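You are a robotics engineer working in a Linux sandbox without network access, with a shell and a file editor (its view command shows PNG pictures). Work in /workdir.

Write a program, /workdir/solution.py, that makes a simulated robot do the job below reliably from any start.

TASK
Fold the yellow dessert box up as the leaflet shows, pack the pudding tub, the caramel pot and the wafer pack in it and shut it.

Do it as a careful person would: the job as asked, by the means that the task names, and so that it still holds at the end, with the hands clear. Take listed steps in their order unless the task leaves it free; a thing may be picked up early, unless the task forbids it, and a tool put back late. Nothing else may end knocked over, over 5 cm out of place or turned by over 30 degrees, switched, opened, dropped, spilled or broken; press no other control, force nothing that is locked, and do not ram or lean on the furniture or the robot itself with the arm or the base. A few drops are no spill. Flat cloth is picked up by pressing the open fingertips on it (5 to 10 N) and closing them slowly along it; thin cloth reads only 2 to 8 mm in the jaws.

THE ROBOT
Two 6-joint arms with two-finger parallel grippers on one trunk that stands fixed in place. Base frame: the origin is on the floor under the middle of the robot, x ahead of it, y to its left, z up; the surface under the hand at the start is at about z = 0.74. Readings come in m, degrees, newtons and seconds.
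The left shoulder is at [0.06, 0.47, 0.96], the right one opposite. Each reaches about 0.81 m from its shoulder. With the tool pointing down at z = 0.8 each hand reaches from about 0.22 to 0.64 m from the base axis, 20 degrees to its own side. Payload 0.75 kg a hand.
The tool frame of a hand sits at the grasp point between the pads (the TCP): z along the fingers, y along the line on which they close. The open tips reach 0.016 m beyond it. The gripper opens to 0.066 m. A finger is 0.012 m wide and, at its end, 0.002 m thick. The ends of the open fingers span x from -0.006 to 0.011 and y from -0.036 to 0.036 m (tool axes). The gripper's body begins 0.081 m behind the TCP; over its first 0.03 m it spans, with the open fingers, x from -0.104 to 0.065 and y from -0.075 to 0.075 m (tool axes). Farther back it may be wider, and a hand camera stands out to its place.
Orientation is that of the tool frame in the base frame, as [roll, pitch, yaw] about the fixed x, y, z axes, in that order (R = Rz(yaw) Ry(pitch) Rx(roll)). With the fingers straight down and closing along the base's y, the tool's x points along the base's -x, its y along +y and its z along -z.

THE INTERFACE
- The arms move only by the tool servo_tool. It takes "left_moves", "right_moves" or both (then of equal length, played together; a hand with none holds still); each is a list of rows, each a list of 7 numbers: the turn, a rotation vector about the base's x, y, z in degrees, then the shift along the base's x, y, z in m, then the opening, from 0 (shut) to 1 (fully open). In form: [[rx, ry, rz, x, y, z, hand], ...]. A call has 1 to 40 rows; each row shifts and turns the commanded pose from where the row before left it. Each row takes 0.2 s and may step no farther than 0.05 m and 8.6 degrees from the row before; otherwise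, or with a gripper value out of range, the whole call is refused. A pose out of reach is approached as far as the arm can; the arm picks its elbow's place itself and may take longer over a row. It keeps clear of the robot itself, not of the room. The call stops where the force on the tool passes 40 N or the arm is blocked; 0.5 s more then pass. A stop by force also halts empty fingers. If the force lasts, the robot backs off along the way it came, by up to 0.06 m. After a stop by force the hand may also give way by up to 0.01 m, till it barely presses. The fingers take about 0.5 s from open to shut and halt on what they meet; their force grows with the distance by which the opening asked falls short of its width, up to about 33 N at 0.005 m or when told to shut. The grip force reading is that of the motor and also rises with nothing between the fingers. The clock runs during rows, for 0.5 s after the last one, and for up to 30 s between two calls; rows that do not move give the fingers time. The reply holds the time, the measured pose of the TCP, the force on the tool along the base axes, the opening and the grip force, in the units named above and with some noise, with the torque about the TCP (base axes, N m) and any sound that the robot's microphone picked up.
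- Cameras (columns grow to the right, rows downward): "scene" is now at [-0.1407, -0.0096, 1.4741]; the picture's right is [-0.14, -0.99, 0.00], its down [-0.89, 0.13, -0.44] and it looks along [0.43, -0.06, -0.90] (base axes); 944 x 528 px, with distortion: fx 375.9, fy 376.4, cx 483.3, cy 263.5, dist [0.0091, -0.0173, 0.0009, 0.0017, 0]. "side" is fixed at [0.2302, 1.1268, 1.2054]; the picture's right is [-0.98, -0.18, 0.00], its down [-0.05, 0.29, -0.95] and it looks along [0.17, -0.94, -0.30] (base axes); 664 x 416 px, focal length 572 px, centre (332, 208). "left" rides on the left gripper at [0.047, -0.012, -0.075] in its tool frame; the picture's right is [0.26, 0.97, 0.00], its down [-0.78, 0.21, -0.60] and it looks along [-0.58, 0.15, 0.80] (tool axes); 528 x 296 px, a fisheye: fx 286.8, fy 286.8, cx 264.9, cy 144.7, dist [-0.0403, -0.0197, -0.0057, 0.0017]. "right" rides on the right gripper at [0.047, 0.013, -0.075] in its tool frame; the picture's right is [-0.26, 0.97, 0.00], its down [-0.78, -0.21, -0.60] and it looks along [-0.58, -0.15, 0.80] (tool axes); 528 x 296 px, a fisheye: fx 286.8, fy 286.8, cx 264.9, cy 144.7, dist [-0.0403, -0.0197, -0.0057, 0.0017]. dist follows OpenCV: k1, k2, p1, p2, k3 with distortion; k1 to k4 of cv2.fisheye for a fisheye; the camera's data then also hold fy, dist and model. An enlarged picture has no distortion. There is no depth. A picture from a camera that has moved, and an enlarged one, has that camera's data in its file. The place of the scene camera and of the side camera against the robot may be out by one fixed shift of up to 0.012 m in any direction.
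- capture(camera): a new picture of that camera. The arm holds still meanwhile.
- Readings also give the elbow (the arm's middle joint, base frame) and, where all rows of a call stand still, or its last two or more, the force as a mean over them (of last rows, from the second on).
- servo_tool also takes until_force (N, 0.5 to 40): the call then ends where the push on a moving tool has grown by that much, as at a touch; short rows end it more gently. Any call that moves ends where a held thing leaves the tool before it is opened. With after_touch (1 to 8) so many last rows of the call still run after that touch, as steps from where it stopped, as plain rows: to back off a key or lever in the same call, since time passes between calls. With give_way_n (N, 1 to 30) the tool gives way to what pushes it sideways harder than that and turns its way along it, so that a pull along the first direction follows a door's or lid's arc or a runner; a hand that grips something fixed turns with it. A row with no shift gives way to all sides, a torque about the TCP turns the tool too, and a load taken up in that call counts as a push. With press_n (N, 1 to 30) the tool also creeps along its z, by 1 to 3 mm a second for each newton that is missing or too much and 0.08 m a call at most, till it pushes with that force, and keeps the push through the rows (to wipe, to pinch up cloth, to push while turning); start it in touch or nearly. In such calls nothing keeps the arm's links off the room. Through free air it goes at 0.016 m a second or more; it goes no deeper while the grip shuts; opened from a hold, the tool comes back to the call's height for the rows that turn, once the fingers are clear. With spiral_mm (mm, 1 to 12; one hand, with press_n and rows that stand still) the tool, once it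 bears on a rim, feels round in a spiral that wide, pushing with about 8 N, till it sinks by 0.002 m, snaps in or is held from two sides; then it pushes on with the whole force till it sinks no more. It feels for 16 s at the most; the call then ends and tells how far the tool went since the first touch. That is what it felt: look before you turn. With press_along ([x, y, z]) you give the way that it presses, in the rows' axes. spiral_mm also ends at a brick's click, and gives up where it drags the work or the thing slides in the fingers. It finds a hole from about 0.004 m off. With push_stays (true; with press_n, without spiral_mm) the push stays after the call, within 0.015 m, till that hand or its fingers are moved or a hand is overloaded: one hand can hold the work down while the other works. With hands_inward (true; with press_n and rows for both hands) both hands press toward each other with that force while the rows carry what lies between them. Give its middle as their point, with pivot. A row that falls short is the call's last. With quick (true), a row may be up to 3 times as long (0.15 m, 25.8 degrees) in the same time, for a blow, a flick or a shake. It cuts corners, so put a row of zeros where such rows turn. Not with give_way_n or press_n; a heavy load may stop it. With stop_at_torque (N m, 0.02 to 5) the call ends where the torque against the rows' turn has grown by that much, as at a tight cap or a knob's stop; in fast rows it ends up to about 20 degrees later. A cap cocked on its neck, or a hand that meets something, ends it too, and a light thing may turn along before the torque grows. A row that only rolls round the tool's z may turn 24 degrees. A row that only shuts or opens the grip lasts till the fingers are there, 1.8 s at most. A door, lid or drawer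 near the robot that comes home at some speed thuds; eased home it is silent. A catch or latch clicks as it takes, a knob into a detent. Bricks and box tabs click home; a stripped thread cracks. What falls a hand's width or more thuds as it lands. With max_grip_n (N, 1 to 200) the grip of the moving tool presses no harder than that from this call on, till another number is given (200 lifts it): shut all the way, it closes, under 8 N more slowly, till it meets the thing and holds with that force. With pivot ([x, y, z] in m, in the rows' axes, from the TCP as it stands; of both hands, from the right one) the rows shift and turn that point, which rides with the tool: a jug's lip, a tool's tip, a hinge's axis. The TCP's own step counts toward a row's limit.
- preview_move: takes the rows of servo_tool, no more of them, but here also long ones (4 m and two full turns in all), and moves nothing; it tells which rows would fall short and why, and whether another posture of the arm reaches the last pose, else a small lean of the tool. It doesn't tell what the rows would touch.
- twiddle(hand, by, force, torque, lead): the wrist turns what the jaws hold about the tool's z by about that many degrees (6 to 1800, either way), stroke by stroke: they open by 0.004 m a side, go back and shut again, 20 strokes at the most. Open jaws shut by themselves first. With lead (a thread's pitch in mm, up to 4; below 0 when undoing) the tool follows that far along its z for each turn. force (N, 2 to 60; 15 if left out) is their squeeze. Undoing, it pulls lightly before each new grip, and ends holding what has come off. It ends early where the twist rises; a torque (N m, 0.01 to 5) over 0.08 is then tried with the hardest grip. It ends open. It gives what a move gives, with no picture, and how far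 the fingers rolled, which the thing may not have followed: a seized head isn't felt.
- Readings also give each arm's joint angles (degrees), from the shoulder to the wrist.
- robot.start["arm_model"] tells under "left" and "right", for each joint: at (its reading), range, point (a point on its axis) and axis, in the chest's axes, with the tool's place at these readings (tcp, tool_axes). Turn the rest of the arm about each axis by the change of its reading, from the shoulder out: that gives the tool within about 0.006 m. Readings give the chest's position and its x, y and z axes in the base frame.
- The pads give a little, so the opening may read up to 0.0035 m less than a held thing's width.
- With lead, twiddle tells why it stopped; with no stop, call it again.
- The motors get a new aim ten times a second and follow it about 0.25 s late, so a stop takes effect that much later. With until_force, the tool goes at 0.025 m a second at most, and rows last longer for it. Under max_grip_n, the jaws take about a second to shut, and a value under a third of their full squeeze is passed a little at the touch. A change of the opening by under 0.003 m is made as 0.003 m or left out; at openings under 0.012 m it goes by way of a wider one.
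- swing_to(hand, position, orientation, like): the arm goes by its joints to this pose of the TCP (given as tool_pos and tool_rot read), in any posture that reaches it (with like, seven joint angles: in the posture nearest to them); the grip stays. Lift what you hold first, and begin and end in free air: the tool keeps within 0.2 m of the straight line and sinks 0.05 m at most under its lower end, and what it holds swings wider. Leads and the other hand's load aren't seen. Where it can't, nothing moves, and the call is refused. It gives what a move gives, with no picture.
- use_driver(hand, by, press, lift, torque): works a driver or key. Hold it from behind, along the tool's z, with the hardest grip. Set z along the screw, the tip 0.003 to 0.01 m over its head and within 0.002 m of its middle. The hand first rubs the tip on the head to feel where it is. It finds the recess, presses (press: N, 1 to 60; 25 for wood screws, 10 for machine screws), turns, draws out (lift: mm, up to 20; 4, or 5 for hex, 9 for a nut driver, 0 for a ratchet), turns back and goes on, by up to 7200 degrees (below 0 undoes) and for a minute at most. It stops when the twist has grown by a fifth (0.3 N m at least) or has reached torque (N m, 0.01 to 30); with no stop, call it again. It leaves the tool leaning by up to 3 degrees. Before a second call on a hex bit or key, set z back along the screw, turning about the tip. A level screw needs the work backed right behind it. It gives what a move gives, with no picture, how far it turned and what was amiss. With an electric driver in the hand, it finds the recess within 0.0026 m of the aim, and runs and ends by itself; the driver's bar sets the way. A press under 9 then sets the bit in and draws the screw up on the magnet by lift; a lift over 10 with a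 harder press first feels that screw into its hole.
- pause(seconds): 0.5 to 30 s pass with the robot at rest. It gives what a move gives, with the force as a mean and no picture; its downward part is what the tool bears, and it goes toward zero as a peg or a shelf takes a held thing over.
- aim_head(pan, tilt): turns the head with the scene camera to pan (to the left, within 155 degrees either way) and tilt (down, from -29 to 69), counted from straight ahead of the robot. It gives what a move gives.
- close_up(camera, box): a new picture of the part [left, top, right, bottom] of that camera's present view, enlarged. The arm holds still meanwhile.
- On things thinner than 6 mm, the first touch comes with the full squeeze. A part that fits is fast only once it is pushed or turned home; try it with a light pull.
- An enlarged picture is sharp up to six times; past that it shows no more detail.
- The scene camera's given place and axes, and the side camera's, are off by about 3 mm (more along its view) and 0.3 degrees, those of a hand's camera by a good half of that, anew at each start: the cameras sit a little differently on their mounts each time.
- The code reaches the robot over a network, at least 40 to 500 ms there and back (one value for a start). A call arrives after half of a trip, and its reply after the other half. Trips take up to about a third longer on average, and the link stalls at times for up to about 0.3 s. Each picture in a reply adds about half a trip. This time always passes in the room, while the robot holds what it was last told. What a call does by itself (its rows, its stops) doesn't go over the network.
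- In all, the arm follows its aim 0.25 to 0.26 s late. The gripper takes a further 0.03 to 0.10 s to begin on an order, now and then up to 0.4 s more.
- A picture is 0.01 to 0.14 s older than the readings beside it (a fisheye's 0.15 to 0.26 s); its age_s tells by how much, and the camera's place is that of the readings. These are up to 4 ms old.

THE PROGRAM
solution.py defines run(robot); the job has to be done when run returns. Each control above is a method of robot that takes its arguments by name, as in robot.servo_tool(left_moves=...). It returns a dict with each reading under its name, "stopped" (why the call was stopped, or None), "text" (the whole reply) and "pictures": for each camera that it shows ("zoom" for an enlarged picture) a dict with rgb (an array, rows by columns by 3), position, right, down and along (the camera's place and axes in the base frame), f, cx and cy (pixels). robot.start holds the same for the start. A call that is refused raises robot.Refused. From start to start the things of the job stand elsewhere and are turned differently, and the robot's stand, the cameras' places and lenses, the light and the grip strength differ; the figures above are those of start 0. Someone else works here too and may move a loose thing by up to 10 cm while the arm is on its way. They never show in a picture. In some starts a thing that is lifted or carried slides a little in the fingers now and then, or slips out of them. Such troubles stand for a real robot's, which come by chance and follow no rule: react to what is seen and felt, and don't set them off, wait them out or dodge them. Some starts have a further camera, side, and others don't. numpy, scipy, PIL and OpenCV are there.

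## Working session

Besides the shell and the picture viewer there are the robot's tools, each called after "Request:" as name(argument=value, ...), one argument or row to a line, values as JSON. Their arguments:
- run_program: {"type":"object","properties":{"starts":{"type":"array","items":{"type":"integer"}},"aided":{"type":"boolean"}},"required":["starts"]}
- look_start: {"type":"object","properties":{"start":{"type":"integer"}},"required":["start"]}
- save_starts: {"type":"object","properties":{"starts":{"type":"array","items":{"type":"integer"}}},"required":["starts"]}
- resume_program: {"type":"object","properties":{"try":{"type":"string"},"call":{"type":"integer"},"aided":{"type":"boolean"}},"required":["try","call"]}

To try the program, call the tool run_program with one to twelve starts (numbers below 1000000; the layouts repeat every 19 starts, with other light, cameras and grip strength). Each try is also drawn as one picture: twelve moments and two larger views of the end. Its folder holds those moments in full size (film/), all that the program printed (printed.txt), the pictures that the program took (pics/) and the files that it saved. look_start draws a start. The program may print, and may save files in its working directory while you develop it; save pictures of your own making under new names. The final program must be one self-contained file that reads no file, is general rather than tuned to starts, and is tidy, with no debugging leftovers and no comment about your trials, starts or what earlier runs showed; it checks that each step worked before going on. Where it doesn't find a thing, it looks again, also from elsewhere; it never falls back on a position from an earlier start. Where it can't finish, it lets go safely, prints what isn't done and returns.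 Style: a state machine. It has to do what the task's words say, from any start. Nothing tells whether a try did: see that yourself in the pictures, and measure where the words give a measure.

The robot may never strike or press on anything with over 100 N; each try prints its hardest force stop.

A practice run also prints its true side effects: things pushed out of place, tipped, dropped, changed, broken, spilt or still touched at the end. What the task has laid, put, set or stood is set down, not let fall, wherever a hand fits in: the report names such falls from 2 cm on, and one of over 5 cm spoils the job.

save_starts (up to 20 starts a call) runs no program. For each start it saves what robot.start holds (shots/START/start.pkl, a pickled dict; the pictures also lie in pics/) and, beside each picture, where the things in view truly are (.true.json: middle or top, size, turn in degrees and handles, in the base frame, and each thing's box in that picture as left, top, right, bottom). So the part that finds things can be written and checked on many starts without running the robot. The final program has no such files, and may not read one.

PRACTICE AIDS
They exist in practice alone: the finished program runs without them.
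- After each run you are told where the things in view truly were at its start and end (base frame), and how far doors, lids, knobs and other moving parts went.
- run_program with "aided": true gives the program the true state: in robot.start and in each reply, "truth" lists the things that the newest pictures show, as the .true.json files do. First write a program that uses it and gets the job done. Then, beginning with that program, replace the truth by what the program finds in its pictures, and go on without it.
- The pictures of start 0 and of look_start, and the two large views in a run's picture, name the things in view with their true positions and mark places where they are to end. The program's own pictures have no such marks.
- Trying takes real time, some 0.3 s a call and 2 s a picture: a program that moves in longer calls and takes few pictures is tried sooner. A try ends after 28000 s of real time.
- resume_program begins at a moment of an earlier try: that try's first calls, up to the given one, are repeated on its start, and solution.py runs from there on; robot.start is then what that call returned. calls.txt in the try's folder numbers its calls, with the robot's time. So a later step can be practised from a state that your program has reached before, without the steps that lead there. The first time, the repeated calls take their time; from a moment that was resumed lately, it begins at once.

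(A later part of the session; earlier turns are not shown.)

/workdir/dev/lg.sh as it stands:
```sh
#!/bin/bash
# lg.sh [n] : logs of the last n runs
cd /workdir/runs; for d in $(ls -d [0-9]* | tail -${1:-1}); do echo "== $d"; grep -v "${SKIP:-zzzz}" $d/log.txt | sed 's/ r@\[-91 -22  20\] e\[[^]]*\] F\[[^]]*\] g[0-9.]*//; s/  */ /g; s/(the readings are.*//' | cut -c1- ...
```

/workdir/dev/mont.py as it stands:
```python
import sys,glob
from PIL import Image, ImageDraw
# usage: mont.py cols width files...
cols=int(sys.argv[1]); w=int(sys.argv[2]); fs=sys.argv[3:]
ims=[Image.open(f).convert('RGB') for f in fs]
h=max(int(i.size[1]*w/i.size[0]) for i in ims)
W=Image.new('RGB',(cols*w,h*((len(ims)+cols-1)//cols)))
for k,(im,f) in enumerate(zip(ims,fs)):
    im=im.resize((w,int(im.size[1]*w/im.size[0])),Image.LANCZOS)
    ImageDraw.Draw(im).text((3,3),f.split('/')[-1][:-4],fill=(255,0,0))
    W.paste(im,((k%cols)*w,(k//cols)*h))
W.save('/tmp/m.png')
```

```bash
cd /workdir/dev; cat eyes.py carry.py dbg.py
```

```text
class Eyes(Rig):
    """The robot with what it knows of the things in front of it."""

    def __init__(self, robot):
        super().__init__(robot)
        self.calibration, self.scene = Calibration(), None
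        self.box, self.board, self.table_end, self.goods = None, None, None, {}
        self.loose = []

    def picture(self, camera):
        return View(self.call('capture', camera=camera)['pictures'][camera])

    def hand_picture(self, arm):
        view = self.picture(arm.name)
        view.joints = self.joints(arm) - arm.offset
        return view.moved(*arm.camera(view.joints, arm.errors))

    def close_up(self, points, corrected=True):
        """An enlarged picture from the scene camera that shows all these points."""
        error = self.calibration.errors('scene')
        pixels = self.scene.nudged(error).project(points)
        part = np.r_[np.maximum(pixels.min(0) - 8, 0), np.minimum(pixels.max(0) + 8, self.scene.size)]
        view = View(self.call('close_up', camera='scene', box=part.tolist())['pictures']['zoom'])
        return view.nudged(error) if corrected else view

    def search_blank(self):
        for pan, tilt in (0, 54), (-25, 50), (25, 50), (0, 40):
            self.call('aim_head', pan=pan, tilt=tilt)
            self.scene = self.picture('scene')
            self.box = find_blank(self.scene)
            if self.box:
                return
        raise Setback('the flat box is nowhere to be seen')

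    def calibrate(self):
        """Let all three cameras look at the flat blank, and learn from it where they and the hands truly are."""
        shots = [(None, self.close_up(self.box.corners(), corrected=False))]
        for arm in self.left, self.right:
            for pose in viewpoints(arm, self.box, View(self.robot.start['pictures'][arm.name])):
                self.go(arm, pose, wait=6)
                shots.append((arm, self.hand_picture(arm)))
            park(self, arm)
        self.box = self.calibration.refine(self.box, shots)
        for arm in self.left, self.right:
            arm.correct(self.calibration.errors(arm.name))

    def look_at_board(self):
        """Find the board, and how far beyond its left end the table goes."""
        self.scene = self.picture('scene')
        view = self.scene.nudged(self.calibration.errors('scene'))
        xs, ys = self.box.x + np.arange(-0.12, 0.12, 0.008), self.box.y + np.arange(-0.3, 0.2, 0.008)
        board = find_solid(view, BOARD, xs, ys, np.arange(-8, 9, 2), lambda xy: np.full(len(xy), TABLE_TOP))
        if board.score < 0.5:
            raise Setback('the board is not to be seen')
        self.board, beyond, R = board, BOARD_HALF[1] + np.arange(0.045, 0.3, 0.004), turn(Z, board.yaw)
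        points = level_grid(np.arange(-0.15, 0.15, 0.005), beyond, 0) @ R.T + board.foot
        edge = np.percentile(edge_strength(view, edge_field(view, 1.5), points, R[:, 0]), 40, axis=0)
        self.table_end = beyond[np.argmax(edge > min(0.3, 0.8 * edge.max()))]

    def on_board(self, xy):
        """A place along the board's own axes."""
        return (xy[..., :2] - self.board.foot[:2]) @ turn(Z, self.board.yaw)[:2, :2]

    def floor(self, xy, margin=0):
        return np.where((np.abs(self.on_board(xy)) < BOARD_HALF + margin).all(-1), BOARD_TOP, TABLE_TOP)

    def look_at_box(self):
        """Measure where the box is and how far its loose creases are bent."""
        for margin in 0.01, 0.04, 0.1:
            corners = self.box.corners()
            view = self.close_up(np.vstack([corners + margin * d for d in (X, -X, Y, -Y)]))
            self.box, misfit = fit_box(view, self.box, self.loose)
            if misfit[0] < 0.03 and view.sees(view.project(self.box.corners())).all():
                return
        if misfit[0] > 0.07:
            raise Setback('the box does not look as it should')

    def find(self, view, name, xs, ys, floor, lying=False):
        solid = GOODS[name]
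        yaws = np.arange(0, 360, 30) if lying else [0] if solid.round else np.arange(0, 180, 15)
        return find_solid(view, solid, xs, ys, yaws, floor, lying)

    def find_again(self, view, name, reach=0.016):
        """A thing near the place where it was seen last, or None."""
        last, span = self.goods[name], np.arange(-reach, reach + 0.001, 0.004)
        place = self.find(view, name, last.foot[0] + span, last.foot[1] + span, lambda xy: np.full(len(xy), last.foot[2]), last.lying)
        return place if place.score > min(0.6, 0.85 * last.score) else None

    def find_anywhere(self, view, name, xs, ys):
        """A thing in the tray or around it, standing or lying, or None."""
        areas = [(xs, ys, self.floor, 0.6)]
        if self.box.bends['rim'] > 45:
            inside = self.box.x + np.arange(-0.072, 0.073, 0.004), self.box.y + np.arange(-0.048, 0.045, 0.004)
            areas.insert(0, (*inside, lambda xy: np.full(len(xy), BOARD_TOP + 0.003), 0.42))
        for xs, ys, floor, needed in areas:
            place = self.find(view, name, xs, ys, floor)
            if GOODS[name].round and place.score < 0.68:
                place = max(place, self.find(view, name, xs, ys, floor, lying=True), key=lambda p: p.score - 0.08 * p.lying)
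            if place.score > needed:
                return place
        return None

    def look_at_goods(self):
        """Find the three things, with the left hand's camera if the scene camera doesn't show one."""
        x, y, _ = self.board.foot
        xs, ys = np.arange(x - 0.22, x + 0.22, 0.004), np.arange(self.box.y - 0.07, y + self.table_end, 0.004)
        view = self.close_up(np.vstack([level_grid(xs[[0, -1]], ys[[0, -1]], z).reshape(-1, 3) for z in (TABLE_TOP, BOARD_TOP + 0.04)]))
        found = {name: name in self.goods and self.find_again(view, name) or self.find_anywhere(view, name, xs, ys) for name in GOODS}
        for y in np.linspace(max(ys[0], 0), ys[-1], 3):
            if all(found.values()):
                break
            self.go(self.left, dict(p=np.array([0.38, y + 0.08, 0.98]), R=leaning(-X, Y, 15)), wait=6)
            view = self.hand_picture(self.left)
            found = {name: place or self.find_anywhere(view, name, xs, ys) for name, place in found.items()}
        park(self, self.left)
        self.goods = {name: place for name, place in found.items() if place}


SLOTS = {'wafer pack': (47, -8), 'caramel pot': (-1, -22), 'pudding tub': (-51, -2)}


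def hand_points(gap):
    """Points on the fingers and on the body of a hand, in its tool frame."""
    fingers = [(0.0025 + x * min(0.0055 + 0.34 * d, 0.027), s * (gap / 2 + y * min(0.002 + 0.37 * d, 0.021)), 0.016 - d)
               for d in np.arange(0, 0.09, 0.006) for x in (-1, -0.5, 0, 0.5, 1) for y in (0, 1) for s in (-1, 1)]
    blocks = (((-0.03, 0.035), (-0.075, 0.075), (-0.102, -0.081)), ((-0.104, -0.03), (-0.024, 0.024), (-0.15, -0.095)),
              ((0.035, 0.065), (-0.03, 0.03), (-0.1, -0.066)))
    body = [p for block in blocks for p in itertools.product(*(np.linspace(a, b, int((b - a) / 0.012) + 2) for a, b in block))]
    return np.array(fingers + body)


class Transfer:
    """Moving one of the three things with the left hand."""

    def __init__(self, rig, name):
        self.rig, self.arm, self.name = rig, rig.left, name
        self.solid, self.place = GOODS[name], rig.goods[name]
        self.obstacles = np.vstack([rig.box.surface()] + [GOODS[other].surface(place) for other, place in rig.goods.items() if other != name])
        self.tree = cKDTree(self.obstacles)
        stance, self.lift = self.solid.stance(self.place.lying)
        self.righting = turn(Z, self.place.yaw) @ stance.T @ turn(Z, -self.place.yaw)
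        self.hands = {gap: hand_points(gap) for gap in (min(self.solid.width + more, FULL_GAP) for more in (0.026, 0.014))}
        self.grip_point = tip() - 0.006 * Z * self.place.lying
        self.grip_height = self.solid.height / 2 if self.place.lying else 0.009

    def taking(self, R, foot=None, **more):
        foot = self.place.foot if foot is None else foot
        return at(foot + (self.lift if self.place.lying else self.grip_height) * Z, R, self.grip_point, **more)

    def putting(self, R, foot, **more):
        return at(foot + self.grip_height * Z, R, self.grip_point, **more)

    def clearance(self, pose, gap):
        points = self.hands[gap] @ pose['R'].T + pose['p']
        ground = np.where(points[:, 0] < 0.205, 0.845, self.rig.floor(points, 0.006))
        return min(self.tree.query(points[points[:, 2] > ground + 0.012], distance_upper_bound=0.012)[0].min(), 0.012,
                   0.012 * ((points[:, 2] - ground).min() > 0.002))

    def joints(self, pose, near=None):
        """The joint angles for a pose if it is well within reach, else None."""
        chain = self.arm.chain
        if chain.slack(pose['p'], pose['R']) < 0.008:
            return None
        q, miss = chain.posture(pose['p'], pose['R']) if near is None else chain.solve(pose['p'], pose['R'], near, 100)
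        return q if miss < 1e-4 and abs(q[5]) < 2.9 and abs(q[3]) < 1.6 and 0.35 < q[4] < 2.1 else None

    def grasps(self, choices):
        """Of the choices (cost, tool axes, anything), those that the hand has room and reach for, the best first."""
        rated = [(cost + 4000 * (0.012 - room) + 500 * (FULL_GAP - gap), R, gap, more) for cost, R, more in choices for gap in self.hands
                 if (room := self.clearance(self.taking(R), gap)) > 0.004]
        for _, R, gap, more in sorted(rated, key=lambda r: r[0]):
            if (q := self.joints(self.taking(R))) is not None:
                yield R, gap, q, more

    def spots(self):
        """Free places on the board or the table beyond the room that the folding takes, the nearest first."""
        rig, radius = self.rig, self.solid.radius
        spots = level_grid(np.arange(0.29, 0.56, 0.01), np.arange(rig.room() + radius + 0.012, 0.42, 0.01), 0).reshape(-1, 3)
        spots[:, 2], local = rig.floor(spots), rig.on_board(spots)
        outside = (np.abs(local) - BOARD_HALF).max(1)
        firm = (outside < -radius - 0.005) | ((local[:, 1] > BOARD_HALF[1] + 0.055) & (np.abs(local[:, 0]) < BOARD_HALF[0] - 0.02))
        free = cKDTree(self.obstacles[:, :2]).query(spots[:, :2])[0]
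        cost = np.linalg.norm(spots - self.place.foot, axis=1) + 3 * np.maximum(radius + 0.04 - free, 0) + 0.03 * (outside > 0)
        good = firm & (local[:, 1] < rig.table_end - radius - 0.02) & (free > radius + 0.02)
        return spots[good][cost[good].argsort()]

    def set_aside(self):
        """Stand the thing on a free spot; False if there is no way to."""
        yaw, choices = self.place.yaw, []
        for closing in range(0, 360, 15) if self.solid.round and not self.place.lying else (yaw + 90, yaw - 90):
            for lean in (45, 38, 52) if self.place.lying else (0, 12, -12, 24, -24, 34, -34):
                towards = turn(Z, yaw if self.place.lying else closing + 90) @ X
                choices.append((abs(lean - 45 * self.place.lying), leaning(turn(Z, closing) @ X, towards, lean), None))
        spots = self.spots()
        for R, gap, q, _ in itertools.islice(self.grasps(choices), 6):
            for spot, swivel in itertools.product(np.vstack([spots[:5], spots[5:150:5]]), (0, -30, 30, -60, 60, -90, 90)):
                end = self.putting(turn(Z, swivel) @ self.righting @ R, spot)
                if self.clearance(end, min(self.hands)) > 0.01 and self.joints(end, q) is not None:
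                    self.move(R, gap, spot, end['R'])
                    return True
        return False

    def pack(self):
        """Stand the thing in its place in the tray; False if there is no way to."""
        if self.place.lying:
            return False
        box, choices = self.rig.box, []
        foot = box.at(*SLOTS[self.name], 3)
        for flip in 1, -1:
            R = leaning(box.along(0, flip), box.along(-1, 0), 8) if self.solid.round else leaning(box.along(-flip, 0), box.along(0, 1), 10)
            if self.joints(self.putting(R, foot)) is not None:
                swivels = range(-90, 91, 15) if self.solid.round else [(self.place.yaw - box.yaw) % 180 + k for k in (-270, -90, 90)]
                choices += [(abs(swivel) / 10 + 3 * (flip < 0), turn(Z, swivel) @ R, R) for swivel in swivels if abs(swivel) < 150]
        for R, gap, q, R_end in self.grasps(choices):
            if self.joints(self.putting(R_end, foot), q) is not None:
                self.move(R, gap, foot, R_end)
                return True
        return False

    def move(self, R, gap, foot, R_end):
        self.take(R, gap)
        origin, R = self.place.foot, self.arm.R
        try:
            self.carry(origin, foot, R_end)
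        except Setback:
            if self.holds():
                self.carry(self.arm.p + self.arm.R @ self.grip_point - self.grip_height * Z, origin, R)
            raise
        finally:
            self.release()
        self.rig.goods[self.name] = self.place._replace(foot=foot, lying=False, yaw=self.place.yaw + np.degrees(log_rot(R_end @ R.T)[2]))

    def holds(self):
        return self.solid.width - 0.013 < self.rig.gap(self.arm) < self.solid.width + 0.004

    def take(self, R, gap):
        """Look once more from just above the thing, and take it by its sides."""
        rig, arm = self.rig, self.arm
        over = self.height_near(self.place.foot, self.place.foot[2] + self.lift + self.solid.radius) - self.place.foot[2] + 0.015
        rig.go(arm, self.taking(R, self.place.foot + over * Z + 0.012 * R[:, 0], gap=FULL_GAP), height=0.12, wait=4)
        seen = rig.find_again(rig.hand_picture(arm), self.name, 0.012)
        if not seen or np.linalg.norm(seen.foot - self.place.foot) > 0.012:
            del rig.goods[self.name]
            raise Setback(f'the {self.name} is no longer where it was')
        if not self.solid.round:
            R = turn(Z, (seen.yaw - self.place.yaw + 90) % 180 - 90) @ R
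        self.place = seen
        rig.move(arm, self.taking(R, seen.foot + (over - 0.012) * Z, gap=gap))
        rig.settle(arm)
        rig.move(arm, self.taking(R), step=0.012)
        rig.settle(arm, within=0.0015)
        rig.move(arm, dict(gap=0, rows=1), wait=4, max_grip_n=5)
        arm.load = self.name

    def height_near(self, point, least):
        near = np.linalg.norm((self.obstacles - point)[:, :2], axis=1) < self.solid.radius + 0.035
        return self.obstacles[near, 2].max(initial=least)

    def carry(self, start, end, R_end):
        """Carry the thing as low as what stands along the way allows, and set it down."""
        rig, arm, R = self.rig, self.arm, self.arm.R
        if not self.holds():
            raise Setback(f'the fingers missed the {self.name}')
        shares, swivel = np.linspace(0, 1, int(np.linalg.norm(end - start) / 0.02) + 2), log_rot(R_end @ R.T)
        feet = start + shares[:, None] * (end - start)
        heights = [self.height_near(foot, rig.floor(foot, 0.06)) + 0.012 + 0.02 * self.place.lying for foot in feet]
        feet[:, 2] = [max(heights[max(i - 1, 0):i + 2]) for i in range(len(feet))]
        rig.move(arm, *[self.putting(exp_rot(swivel * t) @ R, foot) for t, foot in zip(shares, feet)], step=0.022)
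        rig.settle(arm)
        rig.move(arm, self.putting(R_end, end - 0.001 * Z), step=0.01, wait=1)
        rig.settle(arm, within=0.002, tries=2)

    def release(self):
        arm = self.arm
        arm.load = None
        self.rig.move(arm, dict(gap=self.solid.width + 0.009, rows=1), dict(rows=4), dict(p=arm.p - 0.03 * arm.R[:, 2], step=0.012))


import pickle, os, time, sys
np.set_printoptions(precision=1, suppress=True, linewidth=200)
DRY=bool(os.environ.get('DRYRUN')); WATCH=(); STOP=None; RESUME=None; CAM='scene'; AID=False; FRESH=True; MAXTRY=99; CHUNK=99; CALLS=(); SIDE=None; CROP={'roll_front_wall':(-100,100,15,130),'raise_back_wall':(-130,130,-285,-40)}
SH={'right side':'Sn','left side':'Sf','right front ear':'FEn','left front ear':'FEf','right back ear':'BEn','left back ear':'BEf','front wall':'F','wall top':'T','inner wall':'I','back wall':'B','lid':'L','lid flap':'Fl','right lid wing':'Wn','left lid wing':'Wf'}
PN={'Sn':('side',-1),'Sf':('side',1),'FEn':('front ear',-1),'FEf':('front ear',1),'BEn':('back ear',-1),'BEf':('back ear',1),'F':'front','T':'rim','I':'inner','B':'back','L':'lid','Fl':'flap','Wn':('wing',-1),'Wf':('wing',1)}
NP={v:k for k,v in PN.items()}
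def truth(r): return {t['name'].replace('yellow dessert box ',''):t for t in r.get('truth',[])}
def LOG(*a):
    with open('log.txt','a') as f: print(*a,file=f)
def packview(v): return dict(v.__dict__,rgb=cv2.imencode('.png',np.uint8(v.rgb))[1])
def _grid(x,y,z,h=0.006):
    g=np.stack(np.meshgrid(*[np.linspace(a,b,int((b-a)/h)+2) for a,b in(x,y,z)],indexing='ij'),-1); m=np.ones(g.shape[:3],bool); m[1:-1,1:-1,1:-1]=0; return g[m]
BODY=np.vstack([_grid(*b) for b in(((-.03,.035),(-.075,.075),(-.102,-.081)),((-.03,.03),(-.03,.03),(-.24,-.1)),((-.104,-.03),(-.024,.024),(-.15,-.095)),((.035,.065),(-.03,.03),(-.1,-.066)))])
def fingers(gap,d0=0):
    P=[]
    for d in np.arange(d0,0.097,0.005):
        w=0.0055+min(d*.34,.0215)-.007*(d>.072); t=0.002+min(d*.37,.019)
        for x in np.linspace(-w,w,5):
            for y in(0,t/2,t): P+=[(0.0025+x,s*(gap/2+y),0.016-d) for s in(1,-1)]
    return np.array(P)
def cloud(arm,q,gap,d0=0):
    p,R,pts,_=arm.chain.links(q); fa=[]
    for a,b in((pts[2],pts[4]),):
        d=unit(b-a); e=unit(np.cross(d,Z)); f=np.cross(d,e)
        fa+=[a+(b-a)*t+0.032*(np.cos(k)*e+np.sin(k)*f) for t in np.linspace(0,1.08,30) for k in np.arange(12)*np.pi/6]
    return np.vstack([BODY@R.T+p,fa]),fingers(gap,d0)@R.T+p
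_PC={}; SIGNS=np.array(list(itertools.product((-1,1),repeat=6))); PHMAX=float(os.environ.get("PH",30))
def boxcloud(box):
    out=[];nm=[]
    for k,(_,_,_,poly) in PANELS.items():
        if k not in _PC:
            poly=np.array(poly,np.float32); g=_grid(*zip(poly.min(0),poly.max(0)),(0,0.1),4); g=g[g[:,2]==0]; _PC[k]=np.array([p for p in g if cv2.pointPolygonTest(poly,(float(p[0]),float(p[1])),True)>=-.5])/1000
        R,t=box.place(k); out.append(_PC[k]@R.T+t); nm+=[k]*len(_PC[k])
    return np.vstack(out),nm

class Dev(Job):
    side_ok=True
    def __init__(s,robot):
        s.robot=robot; RESUME or super().__init__(robot); s.n=0; s.T={}; s.seen={}; s.worst={}; s.last=None; s.inwatch=False; s.t0=time.time(); s.T.update(truth(robot.start)); s.bias=np.zeros(2)
        if RESUME:
            ds=[]
            for run,n in RESUME:
                with open(f'/workdir/runs/{run}/snap.pkl','rb') as f:
                    while (d:=pickle.load(f))['n']!=n: pass
                ds.append(d)
            if DRY: d=next(d for d,(run,n) in zip(ds,RESUME) if run.endswith('start'+sys.argv[1]))
            else: d=min(ds,key=lambda d:np.abs(np.subtract(d['reading']['left_joint angles']+d['reading']['right_joint angles']+[d['reading']['time']],robot.start['left_joint angles']+robot.start['right_joint angles']+[robot.start['time']])).sum())
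            d['tries']=collections.Counter() if FRESH else d['tries']
            def obj(c,d): o=c.__new__(c); o.__dict__.update(d); return o
            s.__dict__.update(d); s.box=Box(**d['box']); s.calibration=obj(Calibration,d['calibration']); s.scene=obj(View,d['scene'])
            s.board=Place(*d['board']); s.goods={k:Place(*v) for k,v in d['goods'].items()}
            for h in('left','right'): a=obj(Arm,d[h]); a.chain=obj(Chain,a.chain); a.nominal=obj(Chain,a.nominal); setattr(s,h,a)
            s.pics={k:dict(v,rgb=np.zeros((296,528,3))) for k,v in d['pics'].items()}; robot.start['pictures']=dict(robot.start.get('pictures') or {},**s.pics); s.t0=time.time()
        else: s.pics={k:dict(v,rgb=None) for k,v in robot.start['pictures'].items() if k!='scene'}
    def snap(s):
        if not s.board: return
        d={k:v for k,v in s.__dict__.items() if k not in('robot','last')}; d['reading']={k:v for k,v in s.reading.items() if k!='pictures'}
        d.update(box=s.box.__dict__,calibration=s.calibration.__dict__,scene=dict(s.scene.__dict__,rgb=None),board=tuple(s.board),goods={k:tuple(v) for k,v in s.goods.items()})
        for a in s.left,s.right: d[a.name]=dict(a.__dict__,path=None,chain=a.chain.__dict__,nominal=a.nominal.__dict__)
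        with open('snap.pkl','ab') as f: pickle.dump(d,f)
    def call(s,tool,**k):
        s.n+=1; r=super().call(tool,**k)
        if r.get('pictures') and 'truth' in r: s.seen=truth(r); s.T.update(s.seen)
        if s.state in CALLS and tool=='servo_tool':
            for a in s.left,s.right:
                if a.name+'_moves' in k:
                    q=s.joints(a)-a.offset; qt=a.nominal.solve(*a.told,q)[0]
                    LOG(f'     c{s.n}',a.name[0],len(k[a.name+'_moves']),np.degrees(q).round().astype(int),'told-q',np.degrees(qt-q),'F',np.round(r[a.name+'_contact_force']).astype(int),[l[:200] for l in r['text'].split('\n') if not re.match(r'(left_|right_|time|chest|head)',l)][:3])
        for h in re.findall(r'heard: (.*)',r['text']): LOG('   ~',s.n,h[:100])
        if r['stopped'] or 'out of reach' in r['text']:
            LOG('   !',s.n,(r['stopped'] or [l for l in r['text'].split('\n') if 'out of reach' in l][0][:300]).split(';')[0].split('(the read')[0].replace('the force on the tool passed its limit at','').replace('stopped in ',''),*[s.err(a) for a in(s.left,s.right) if not a.parked and 'left the' not in str(r['stopped'])])
            if 'left the' not in str(r['stopped']):
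                for l in r['text'].split('\n'):
                    if re.search('back|touch|block',l): LOG('    ',l[:330])
        return r
    def truebox(s):
        b=s.seen.get('yellow dessert box')
        return b and Box(*b['centre'][:2],b['yaw']%360-180,{k:np.nan for k in HINGES}|{PN[SH[k]]:t['now'] for k,t in s.seen.items() if k in SH and 'now' in t})
    def withdraw(s):
        super().withdraw(); s.snap()
    def step(s):
        if s.state==STOP: s.state='done'; return
        st=s.state; super().step()
        if DRY:
            w=[f'{a}:{k}={v[0]*1000:.0f}{v[1]}' for (a,k),v in s.worst.items() if v[0]<(0.008 if k in('hand','deck','reach') else 0.004)]
            if w: print('HIT',st,' '.join(w))
            s.worst={}
    def attempt(s,what,limit=4):
        k=super().attempt(what,min(limit,MAXTRY+2*what.startswith(('slide','fold wing','clear')))); k and LOG('>',what,k); return k
    def close_up(s,*a,**k): s.last=super().close_up(*a,**k); return s.last
    def look_at_box(s):
        if DRY: return
        guess=s.box; n=s.n; t=time.process_time()
        try: super().look_at_box()
        finally:
            b=s.box; tb=s.truebox(); f=lambda k:f'{NP[k]}={b.bends[k]:.0f}'+(f'/{tb.bends[k]:.0f}' if tb and abs(tb.bends[k]-b.bends[k])>3 else '')
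            LOG(f'[{n}] {s.state} {b.x:.3f} {b.y:.3f} {b.yaw:.1f}',f'd{np.array([b.x-tb.x,b.y-tb.y])*1000-s.bias}' if tb and np.abs(np.array([b.x-tb.x,b.y-tb.y])*1000-s.bias).max()>2 else '',*map(f,s.loose),*[f'({NP[k]}{v:.0f})' for k,v in tb.bends.items() if k not in s.loose and abs(v-b.bends[k])>13] if tb else '')
            with open('looks.pkl','ab') as f: pickle.dump(('box',n,s.state,packview(s.last),guess.__dict__,list(s.loose),tb and tb.__dict__,s.bias,s.seen),f)
    def tell(s,k,p):
        t=s.seen.get(k); return f'{k[:3]}({p.foot[0]:.3f},{p.foot[1]:.3f}{",L" if p.lying else ""}) s{p.score:.2f}'+(f' d{(p.foot[:2]-t["centre"][:2])*1000-s.bias}' if t else '')
    def look_at_goods(s):
        if DRY:
            if not s.goods: s.goods={k:Place(np.r_[t['centre'][:2],t['foot_top_z'][0]],90 if t['tilt']>45 else t['yaw'],t['tilt']>45,1) for k,t in s.T.items() if k in GOODS}
            return
        old={k:p.foot for k,p in s.goods.items()}; super().look_at_goods()
        new=[s.tell(k,p) for k,p in s.goods.items() if k not in old or np.linalg.norm(p.foot-old[k])>0.002 or s.state=='pack']+[k+' MISSING' for k in GOODS if k not in s.goods]
        if new:
            LOG('    ',*new)
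            with open('looks.pkl','ab') as f: pickle.dump(('goods',s.n,s.state,packview(s.last),s.box.__dict__,tuple(s.board),s.table_end,s.bias,s.seen),f)
    def find_again(s,view,name,reach=0.016):
        if DRY: return s.goods[name]
        p=super().find_again(view,name,reach)
        if view.fisheye:
            LOG('     hand:',p and f'{s.tell(name,p)} moved{(p.foot-s.goods[name].foot)[:2]*1000}')
            with open('looks.pkl','ab') as f: pickle.dump(('hand',s.n,name,packview(view),tuple(s.goods[name]),s.bias,s.seen),f)
        return p
    def search_blank(s):
        if not DRY: return super().search_blank()
        b=s.T['yellow dessert box']; s.box=Box(*b['centre'][:2],b['yaw']%360-180); s.scene=View(s.robot.start['pictures']['scene'])
    def calibrate(s):
        if DRY: return
        super().calibrate(); b=s.T.get('yellow dessert box'); c=s.calibration
        if b: s.bias=(np.array([s.box.x,s.box.y])-b['centre'][:2])*1000
        LOG('   cal bias',s.bias,'res',len(c.log),max(c.log),)
    def look_at_board(s):
        if DRY: t=s.T['white prep board']; s.board=Place(np.r_[t['centre'][:2],TABLE_TOP],t['yaw']+90,False,1); s.table_end=0.58; return
        super().look_at_board(); t=s.seen.get('white prep board'); LOG(f'   board {s.board.foot[:2]*1000} {s.board.yaw:.1f} s{s.board.score:.2f} end {s.table_end:.3f}',(s.board.foot[:2]-t['centre'][:2])*1000-s.bias if t else '')
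    def err(s,a):
        p,R=s.pose(a); r=s.reading
        return f"{a.name[0]}@{s.box.measure(a.p+a.R@tip()).round().astype(int)} e{np.round((p-a.p)*1000).astype(int)} F{np.round(r[a.name+'_contact_force']).astype(int)} g{1000*s.gap(a):.1f}"
    def play(s,aims,wait=0,**o):
        n=max(map(len,aims.values()))
        if s.state in WATCH and not o.get('quick') and n>CHUNK and not DRY:
            for i in range(0,n,CHUNK):
                for a in aims: a.q,a.p,a.R,a.force,a.gap=a.path[min(i+CHUNK,len(a.path))-1] if a.path and len(aims[a])>1 else (a.q,a.p,a.R,a.force,a.gap)
                s.play({a:v[i:i+CHUNK] or v[-1:] for a,v in aims.items()},wait if i+CHUNK>=n else 0,**o)
            return
        super().play(aims,wait,**o)
        if DRY:
            for a in aims:
                if len(aims[a])>1: s.check(a)
        elif s.state in WATCH and not o.get('quick') and max(map(len,aims.values()))>1:
            c=CROP.get(s.state); Eyes.close_up(s,np.array([s.box.at(u,v,h) for u in c[:2] for v in c[2:] for h in(0,70)]) if c else s.box.corners()); tb=s.truebox()
            if SIDE and s.side_ok:
                try: s.robot.close_up(camera='side',box=SIDE); s.n+=1
                except s.robot.Refused: s.side_ok=False; s.n+=1
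            LOG(f'   .{s.n}',*[s.err(a) for a in(s.left,s.right) if not a.parked],f'box {tb.x:.3f} {tb.y:.3f} {tb.yaw:.0f}' if tb else '',*[f'{NP[k]}{v:.0f}' for k,v in tb.bends.items() if k in s.loose and v==v] if tb else '')
    def check(s,arm):
        o=s.left if arm is s.right else s.right; O=cKDTree(np.vstack(cloud(o,o.q,o.gap))); BC=None
        if s.box: bc,nm=boxcloud(s.box); BC=cKDTree(bc)
        else: return
        G={k:cKDTree(GOODS[k].surface(p)) for k,p in s.goods.items() if not(arm.load or s.state in('pack','clear_space'))}
        for q,p,R,f,g in arm.path:
            body,fi=cloud(arm,q,g,0.06); al=np.vstack([body,fingers(g)@R.T+p]); d,i=BC.query(np.vstack([body,fi]),distance_upper_bound=0.02); j=d.argmin()
            vals={'hand':O.query(al,distance_upper_bound=0.02)[0].min(),'board':body[:,2].min()-BOARD_TOP-0.01,'deck':np.maximum(al[:,0]-0.19,al[:,2]-0.833).min(),
                  'reach':arm.chain.slack(p,R)+0.003,'lim':np.degrees(np.minimum(q-arm.chain.limits[:,0],arm.chain.limits[:,1]-q)[[0,1,3,4,5]].min())/1000,'wrist':np.degrees(q[4])/1000-0.015}
            _,_,pts,ax=arm.chain.links(q); J=np.vstack([cross(ax,p-pts).T,ax.T]); A=np.linalg.inv(J.T)[:3]*(FRICTION*STIFFNESS)
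            ph=np.linalg.norm(SIGNS@A.T+f,axis=1).max(); vals['FORCE']=(PHMAX-ph)/1000+0.004
            if os.environ.get('TRACE')==s.state: print(s.n,arm.name[0],np.degrees(q).round(),'slack %.0f ph %.0f'%(1000*arm.chain.slack(p,R),ph),s.box.measure(p).round())
            for k,t in G.items(): vals[k[:3]]=t.query(al,distance_upper_bound=0.02)[0].min()-0.004
            if d[j]<1: vals[NP.get(nm[i[j]],'base')]=d[j]
            for k,v in vals.items():
                key=(arm.name[0],k); s.worst[key]=min(s.worst.get(key,(1,)),(v,'@%d,%d,%d'%tuple(s.box.measure(p))))
if DRY: Transfer.holds=lambda s:True; Rig.gap=lambda s,a:max(a.gap,0.009)
def run(robot):
    j=Dev(robot); j.work(); LOG('END',j.state,j.n,round(time.time()-j.t0)); print(j.state,j.n,{k:v for k,v in j.tries.items() if v>1})
```

```bash
cd /workdir/dev; cat /tmp/exp.py; cat /tmp/set.py; echo; ./lg.sh 2; for k in 2 4 0; do echo == $k; tail -12 ../runs/068_start$k/log.txt | cut -c1-200; done; ls ../runs/068_start2 ../runs/068_start2/film
```

```text
RESUME=[('068_start7',308),('068_start2',410)]; WATCH=('shut_lid','fold_wings'); MAXTRY=3; STOP='fold_flap'; CALLS=()
def after(s):
    for t in 5,20:
        s.call('pause',seconds=t); s.look_at_box(); tb=s.truebox(); LOG('  pause',t,tb and {NP[k]:round(v,1) for k,v in tb.bends.items() if v==v})
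def run(robot):
    j=Dev(robot); j.work(); LOG('END',j.state,j.n)
    if j.box.bends['back']>70 and not DRY: after(j)
RESUME=[('068_start7',308),('068_start2',410)]; WATCH=('shut_lid','fold_wings'); MAXTRY=3; STOP='fold_flap'; CALLS=()
def after(s):
    for t in 5,20:
        s.call('pause',seconds=t); s.look_at_box(); tb=s.truebox(); LOG('  pause',t,tb and {NP[k]:round(v,1) for k,v in tb.bends.items() if v==v})
def run(robot):
    j=Dev(robot); j.work(); LOG('END',j.state,j.n)
    if j.box.bends['back']>70 and not DRY: after(j)

== 069_start2
[410] pack 0.394 -0.007 -2.0 B=24 L=27 Fl=55 Wn=95 Wf=92
 waf(0.440,-0.014) s0.78 d[1. 0.5] car(0.394,-0.030) s0.65 d[ 0.3 -0.7] pud(0.347,-0.006) s0.83 d[1.2 0.3]
 .418 l@[ 0 59 53] e[-1 7 -2] F[-2 2 12] g59.7 box 0.396 -0.006 -2 B26 L25
 .421 l@[ 0 59 53] e[-2 6 -3] F[-1 2 13] g59.8 r@[ 0 -50 99] e[-3 1 -2] F[-5 -6 2] g66.0 box 0.396 -0.006 -2 B80 L53 Fl55
 .423 l@[ 0 59 53] e[-2 6 -2] F[-1 1 12] g59.8 r@[ 0 -77 57] e[0 2 1] F[2 2 5] g66.0 box 0.396 -0.006 -2 B81 L56 Fl55
 .425 l@[ 0 59 53] e[-1 7 -2] F[-1 0 14] g59.8 r@[ 0 -49 55] e[-5 -1 -3] F[-1 -4 -3] g66.0 box 0.396 -0.006 -2 B91 L54 Fl55
 .427 l@[-1 99 78] e[1 4 1] F[ 8 -6 -4] g59.8 r@[ 0 -49 55] e[-3 0 -2] F[-2 -3 -3] g66.0 box 0.396 -0.005 -2 B91 L52 Fl55
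[428] shut_lid 0.394 -0.003 -1.0 d[0.4 2.4] B=88 L=52 Fl=55
 .433 l@[ 0 48 125] e[2 1 1] F[-2 3 4] g50.0 r@[ 0 -53 55] e[-2 2 2] F[ 0 -1 -3] g66.0 box 0.397 -0.001 -1 B90 L49 Fl58
 .435 l@[ 0 47 122] e[ 1 -2 1] F[2 1 6] g50.0 r@[ 0 -50 55] e[-3 1 -1] F[-8 -6 5] g66.0 box 0.397 0.000 -1 B90 L50 Fl64
 .439 l@[ 0 48 108] e[-1 0 1] F[-1 4 5] g50.2 r@[ 0 -48 54] e[-2 0 1] F[ 2 -3 -5] g66.0 box 0.397 0.000 -1 B86 L61 Fl69
 .441 l@[ 0 44 96] e[2 1 3] F[-8 14 5] g50.0 r@[ 0 -47 53] e[ 0 -3 -1] F[-2 -7 -4] g66.0 box 0.400 -0.003 -1 B84 L67 Fl91
 .445 l@[ 0 40 86] e[-9 -5 -6] F[-6 10 3] g50.0 r@[ 0 -46 52] e[1 8 9] F[-2 -5 1] g66.0 box 0.400 0.009 -1 B88 L54 Fl140
 .449 l@[ 0 43 72] e[8 5 1] F[-1 3 2] g50.0 r@[ 0 -44 50] e[-2 -5 -2] F[-6 -8 5] g66.0 box 0.397 -0.004 0 B85 L75 Fl112
 .453 l@[ 0 45 61] e[ 1 2 -1] F[-2 8 1] g50.0 r@[ 0 -42 48] e[ 3 -2 -2] F[ -6 -12 11] g66.0 box 0.400 -0.002 0 B87 L78 Fl128
 .457 l@[ 0 45 61] e[ 1 1 -1] F[-4 11 1] g50.0 r@[ 0 -41 46] e[ 3 -4 2] F[ -6 -15 13] g65.1 box 0.400 -0.004 -1 B87 L79 Fl128
 .459 l@[ 0 70 65] e[-2 0 -1] F[ 8 -8 -5] g50.0 r@[ 0 -40 45] e[-3 -4 -7] F[-6 -6 4] g66.0 box 0.395 -0.005 0 B88 L90 Fl89
 .461 l@[ 0 70 65] e[-3 0 -1] F[ 7 -6 -4] g50.0 r@[ 0 -38 41] e[ 0 -6 -4] F[-2 -5 10] g66.0 box 0.398 -0.003 0 B91 L92 Fl88
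 .463 l@[ 0 70 95] e[-1 0 -1] F[ 1 -2 -5] g50.0 r@[ 0 -38 41] e[ 0 -5 -4] F[-3 -6 11] g66.0 box 0.398 -0.003 0 B91 L92 Fl88
 .466 l@[ 0 48 51] e[-4 1 -3] F[ 2 -6 16] g49.0 r@[ 0 -38 41] e[ 1 -5 -4] F[-4 -4 8] g66.0 box 0.398 -0.002 0 B90 L93 Fl88
 .468 l@[ 0 48 51] e[-3 1 -3] F[ 2 -4 17] g49.5 r@[ 0 -55 82] e[ 2 -2 -2] F[ 7 7 -3] g66.0 box 0.398 -0.002 0 B88 L94 Fl86
 .471 l@[ 0 67 92] e[ 0 3 -2] F[ 8 -7 -3] g50.0 box 0.397 0.001 0 L95 Fl85
[472] shut_lid 0.395 0.001 -0.4 d[1.4 2.3] B=84/88 L=101 Fl=90/85
END done 473
[474] done 0.395 0.001 -0.4 B=85 L=95 Fl=64/85
 pause 5 {'F': 89.4, 'T': 86.9, 'I': 92.2, 'B': 87.6, 'Fl': 85.1, 'FEn': 89.6, 'BEn': 90.1, 'FEf': 89.6, 'BEf': 90.2}
[476] done 0.395 0.001 -0.4 B=85 L=96 Fl=62/85
 pause 20 {'F': 89.4, 'T': 86.9, 'I': 92.2, 'B': 87.6, 'Fl': 85.1, 'FEn': 89.6, 'BEn': 90.1, 'FEf': 89.6, 'BEf': 90.2}
== 070_start7
[308] raise_back_wall 0.411 -0.068 -2.2 d[0.8 2.8] BEf=89 BEn=91 B=31 L=2
 .312 l@[ 0 -12 3] e[2 1 3] F[ 13 -22 20] g59.4 box 0.409 -0.068 -2 B34
 .315 l@[ 0 -12 3] e[5 8 2] F[ 3 -5 26] g60.1 r@[-110 -180 72] e[ 2 -2 -3] F[-2 -3 5] g2.2 box 0.411 -0.060 -3 B28 Wn-0
 .318 l@[ 0 -12 3] e[5 7 4] F[ 0 -4 27] g60.1 r@[ -78 -110 114] e[-4 -8 -7] F[ -8 -11 7] g2.0 box 0.411 -0.062 -3 B16 Fl-19 Wn109
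 .320 l@[ 0 -12 3] e[5 7 4] F[ 1 -3 27] g60.1 r@[ -84 -116 206] e[ 0 -3 -2] F[ 0 1 -5] g49.8 box 0.411 -0.061 -3 B31
 .322 l@[ 0 6 44] e[ 0 2 -4] F[ 5 -6 -5] g60.2 r@[ -84 -128 249] e[-1 -2 -2] F[ 0 2 -4] g49.8 box 0.411 -0.065 -3 B31
[323] fold_wings 0.412 -0.065 -3.1 d[0.1 2.1] B=34 L=19/24 Fl=3/-3 Wn=55 Wf=4/9
> fold wing -1 1
 .328 l@[ 0 -12 3] e[1 0 3] F[ 0 -6 23] g59.4 box 0.410 -0.064 -3 B31
 .331 l@[ 0 -12 3] e[1 1 3] F[ 1 -5 25] g59.5 r@[ -94 -162 81] e[ 1 -2 -5] F[-2 -2 1] g65.8 box 0.410 -0.062 -3 B31 Wn55
 .333 l@[ 0 -12 3] e[2 1 3] F[ 1 -5 25] g59.5 r@[ -72 -144 95] e[-7 1 -5] F[-3 -1 -4] g39.5 box 0.410 -0.062 -3 B37 L20 Wn99
 .335 l@[ 0 -12 3] e[3 2 3] F[ 2 -5 25] g59.5 r@[ -66 -152 88] e[-11 0 -7] F[-13 -6 4] g3.6 box 0.411 -0.060 -2 B23 L30 Wn172
 .338 l@[ 0 -12 3] e[3 3 4] F[ 0 -4 27] g59.6 r@[ -91 -222 173] e[-1 -1 -2] F[-1 1 -5] g65.8 box 0.412 -0.059 -2 B28
 .340 l@[ 0 6 44] e[-1 2 -4] F[ 12 -16 -4] g60.2 r@[ -98 -255 203] e[-1 -2 -3] F[ 1 0 -5] g65.8 box 0.410 -0.060 -1 B28
[341] fold_wings 0.412 -0.060 -1.3 d[1.1 2.1] B=33/28 L=14/22 Fl=2/-5 Wn=92 Wf=3/9
 .345 l@[ 0 -12 3] e[2 1 3] F[ 0 -5 23] g59.5 box 0.410 -0.059 -1 B28
 .348 l@[ 0 -12 3] e[1 2 3] F[ 2 -6 24] g59.6 r@[ 110 -165 90] e[ 1 -2 -3] F[-9 -2 3] g2.0 box 0.410 -0.058 -1 B26 Wf4
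 .350 l@[ 0 -12 3] e[2 3 3] F[ 3 -6 24] g59.6 r@[ 78 -106 115] e[ 0 -6 -1] F[-12 -8 4] g2.2 box 0.410 -0.057 -1 B28 L44 Fl-8 Wf110
 .352 l@[ 0 -12 3] e[2 3 3] F[ 2 -6 26] g59.8 r@[ 84 -108 207] e[-1 -2 -5] F[ 4 2 -4] g49.6 box 0.410 -0.056 -1 B32
 .354 l@[ 0 5 45] e[ 1 1 -2] F[ 13 -15 -4] g60.2 r@[ 84 -118 251] e[-1 -1 -3] F[-1 -1 -5] g49.6 box 0.410 -0.058 0 B32
[355] fold_wings 0.412 -0.058 -0.6 d[1.1 2.3] B=33 L=21 Fl=0/-5 Wn=93 Wf=55
> fold wing 1 1
 .359 l@[ 0 -12 3] e[2 2 3] F[-8 6 22] g59.5 box 0.409 -0.055 -1 B32
 .362 l@[ 0 -12 3] e[1 2 2] F[-4 1 25] g59.6 r@[ 94 -161 82] e[ 2 -2 -3] F[-9 -2 3] g65.5 box 0.409 -0.054 -1 B32 Wf56
 .364 l@[ 0 -12 3] e[2 3 3] F[-4 2 25] g59.8 r@[ 72 -142 95] e[ 1 -6 -6] F[11 2 -5] g38.4 box 0.409 -0.054 -1 B43 L24 Wf56
 .366 l@[ 0 -12 3] e[-3 1 2] F[-4 -1 26] g60.3 r@[ 66 -151 89] e[ 12 -14 2] F[14 0 -1] g0.0 box 0.403 -0.059 -6 B36 Wf56
 .368 l@[ 0 -12 3] e[-4 0 2] F[-4 -1 28] g60.3 r@[ 91 -218 176] e[-2 -2 -6] F[ 0 0 -5] g65.7 box 0.403 -0.059 -6 B34
 .370 l@[ 0 5 45] e[ 1 2 -3] F[ 13 -16 -4] g60.2 r@[ 98 -249 207] e[ 0 -4 -4] F[ 3 0 -4] g65.7 box 0.405 -0.062 -6 B33
[371] fold_wings 0.408 -0.062 -5.5 d[1.4 2.2] B=30/33 L=26 Fl=-0/-5 Wn=96/93 Wf=50/56
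[377] bring_back_near 0.412 -0.066 1.4 B=33 L=22 Fl=1/-5 Wn=94 Wf=55
> fold wing 1 2
 .381 l@[ 0 -12 3] e[2 1 3] F[-5 2 23] g58.9 box 0.409 -0.065 1 B33
 .384 l@[ 0 -12 3] e[1 1 3] F[-3 -1 23] g58.9 r@[ 94 -161 82] e[ 2 -1 -1] F[-1 0 3] g65.7 box 0.409 -0.064 1 B33 Wf56
 .386 l@[ 0 -12 3] e[1 2 2] F[-3 -1 23] g59.1 r@[ 72 -142 95] e[ 1 -5 -6] F[11 2 -4] g38.8 box 0.409 -0.064 1 B44 L25 Wf56
 .388 l@[ 0 -12 3] e[-5 0 2] F[-2 -3 25] g59.8 r@[ 66 -151 89] e[ 11 -13 2] F[16 -2 -1] g0.0 box 0.403 -0.068 -4 B36 Wf56
 .390 l@[ 0 -12 3] e[-5 0 2] F[-2 -3 26] g59.6 r@[ 91 -217 177] e[ 0 -3 -4] F[ 0 0 -5] g65.7 box 0.403 -0.068 -4 B34
 .392 l@[ 0 5 45] e[ 1 0 -2] F[ 13 -17 -4] g59.5 r@[ 98 -249 208] e[-2 -4 -5] F[ 2 0 -5] g65.7 box 0.404 -0.069 -4 B34
[393] fold_wings 0.406 -0.069 -4.4 B=34 L=21 Fl=1/-5 Wn=94 Wf=57
> slide the tray to the right 1
[400] bring_back_near 0.411 -0.067 1.0 B=34 L=21 Fl=0/-5 Wn=93 Wf=53/56
> fold wing 1 3
 .404 l@[ 0 -12 3] e[1 1 3] F[ 0 -4 23] g59.1 box 0.408 -0.066 1 B33
 .407 l@[ 0 -12 3] e[1 1 4] F[ 3 -9 22] g59.2 r@[ 94 -159 84] e[-1 -2 -2] F[-5 -1 3] g65.7 box 0.408 -0.066 1 B33 Wf56
 .409 l@[ 0 -12 3] e[1 1 3] F[ 2 -9 23] g59.4 r@[ 72 -140 97] e[ 3 -8 -5] F[16 2 -6] g39.2 box 0.408 -0.065 1 B35 L20 Wf102
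 .411 l@[ 0 -12 3] e[0 2 3] F[ 2 -8 24] g59.5 r@[ 66 -149 91] e[ 4 -5 -1] F[12 2 -2] g5.2 box 0.407 -0.066 0 B29 L25 Fl-2 Wf172
 .413 l@[ 0 -12 3] e[0 2 3] F[ 1 -7 24] g59.5 r@[ 91 -214 179] e[-2 -4 -3] F[-1 0 -5] g65.9 box 0.407 -0.065 0 B32
 .415 l@[ 0 5 45] e[ 0 1 -2] F[ 12 -17 -4] g59.8 r@[ 98 -245 211] e[-2 -4 -3] F[ 2 -1 -4] g65.9 box 0.407 -0.067 0 B32
[416] fold_wings 0.409 -0.068 0.2 B=34 L=20/24 Fl=2/-2 Wn=93 Wf=93
END done 417
== 2
     hand: waf(0.461,0.289) s0.90 d[1.2 0.2] moved[-0.4 -0.4]
[373] pack 0.394 -0.007 -2.0  B=24 L=27 Fl=55 Wn=96 Wf=92
     waf(0.440,-0.014) s0.88 d[1.  0.9] car(0.559,0.290) s0.89 d[0.6 0.1] pud(0.330,0.287) s0.79 d[ 1.6 -0.1]
     hand: car(0.558,0.290) s0.88 d[-0.  -0.3] moved[-0.6 -0.4]
[391] pack 0.394 -0.007 -2.0  B=24 L=27 Fl=55 Wn=95 Wf=92
     waf(0.440,-0.014) s0.79 d[1.  0.5] car(0.394,-0.029) s0.81 d[-0.5 -0.3] pud(0.330,0.287) s0.78 d[ 1.6 -0.1]
     hand: pud(0.329,0.287) s0.80 d[ 0.6 -0.1] moved[-1.  0.]
[410] pack 0.394 -0.007 -2.0  B=24 L=27 Fl=55 Wn=95 Wf=92
     waf(0.440,-0.014) s0.76 d[1.  0.5] car(0.394,-0.029) s0.63 d[-0.5 -0.3] pud(0.347,-0.006) s0.82 d[1.2 0.3]
[422] shut_lid 0.394 -0.003 -1.1 d[1.2 2.5] B=90 L=52 Fl=57
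[455] shut_lid 0.399 0.002 0.1  B=85 L=88 Fl=76/92
END done 456 1639
== 4
     hand: waf(0.543,0.255) s0.91 d[1.4 0.8] moved[0.4 0.4]
[367] pack 0.393 -0.001 -0.5  B=31/35 L=24/20 Fl=55 Wn=95 Wf=90
     waf(0.440,-0.008) s0.90 d[ 0.3 -0.7] car(0.449,0.220) s0.83 d[-0.1 -0. ] pud(0.360,0.228) s0.78 d[ 0.1 -0. ]
     hand: car(0.449,0.221) s0.83 d[-0.1  0.6] moved[0.  0.6]
[390] pack 0.393 -0.001 -0.5  B=31/35 L=24/20 Fl=54 Wn=95 Wf=91
     waf(0.441,-0.008) s0.79 d[ 0.7 -0.7] car(0.389,-0.020) s0.79 d[-0.6  0.3] pud(0.360,0.228) s0.77 d[ 0.1 -0. ]
     hand: pud(0.359,0.227) s0.80 d[-0.5 -1. ] moved[-0.6 -1. ]
[409] pack 0.394 -0.001 -0.7  B=32/35 L=24/20 Fl=54 Wn=94 Wf=91
     waf(0.440,-0.008) s0.77 d[ 0.3 -0.7] car(0.390,-0.020) s0.59 d[ 0.3 -0.1] pud(0.345,-0.001) s0.79 d[0.5 0.1]
[421] shut_lid 0.393 0.011 0.4  B=90 L=42 Fl=56
[454] shut_lid 0.390 0.017 1.7  B=84 L=93 Fl=75/90
END done 455 1718
== 0
     hand: waf(0.522,0.239) s0.90 d[1.2 1.3] moved[0. 0.]
[360] pack 0.393 -0.010 2.2  B=36 L=13/17 Fl=58/55 Wn=92 Wf=91
     waf(0.440,-0.013) s0.91 d[0.8 0.5] car(0.307,0.309) s0.83 d[2.3 2.2] pud(0.429,0.229) s0.77 d[0.4 0.8]
     hand: car(0.306,0.309) s0.82 d[0.9 1.6] moved[-1.4 -0.6]
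[378] pack 0.393 -0.010 2.1  B=35 L=14/17 Fl=59/55 Wn=92 Wf=91
     waf(0.440,-0.013) s0.74 d[0.8 0.1] car(0.394,-0.033) s0.84 d[-0.7  1.2] pud(0.429,0.229) s0.77 d[0.4 0.8]
     hand: pud(0.429,0.228) s0.84 d[0.8 0.4] moved[ 0.4 -0.4]
[398] pack 0.394 -0.011 2.1 d[2.2 1.3] B=35 L=14/17 Fl=59/55 Wn=92 Wf=91
     waf(0.440,-0.013) s0.74 d[ 0.8 -0.3] car(0.395,-0.033) s0.56 d[0.2 1.3] pud(0.347,-0.015) s0.86 d[0.9 1.2]
[411] shut_lid 0.392 -0.005 2.6  B=90 L=43 Fl=58/55
[443] shut_lid 0.392 -0.003 2.8  B=87 L=94 Fl=68/85
END done 444 1500
../runs/068_start2:
calls.txt
film
film.png
log.txt
looks.pkl
pics
printed.txt
snap.pkl
solution.py

../runs/068_start2/film:
00_0s.png
01_40s.png
02_88s.png
03_133s.png
04_199s.png
05_284s.png
06_425s.png
07_593s.png
08_737s.png
09_868s.png
10_1070s.png
11_1201s.png
```

```bash
cd /workdir/dev; for k in 2 4 0; do ls ../runs/068_start$k/pics | tail -3; done; python mont.py 3 520 $(for k in 2 4 0; do ls ../runs/068_start$k/pics/*.png | tail -2 | head -1; done) $(for k in 2 4 0; do ls ../runs/068_start$k/pics/*.png | tail -1; done); cat ../runs/068_start2/printed.txt | tail -20 | cut -c1-600
```

```text
478_zoom.png
512_zoom.json
512_zoom.png
477_zoom.png
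511_zoom.json
511_zoom.png
464_zoom.png
497_zoom.json
497_zoom.png
The box is folded, packed and shut.
done 456 {'clear space': 3, 'fold wing -1': 2, 'fold wing 1': 2}
```

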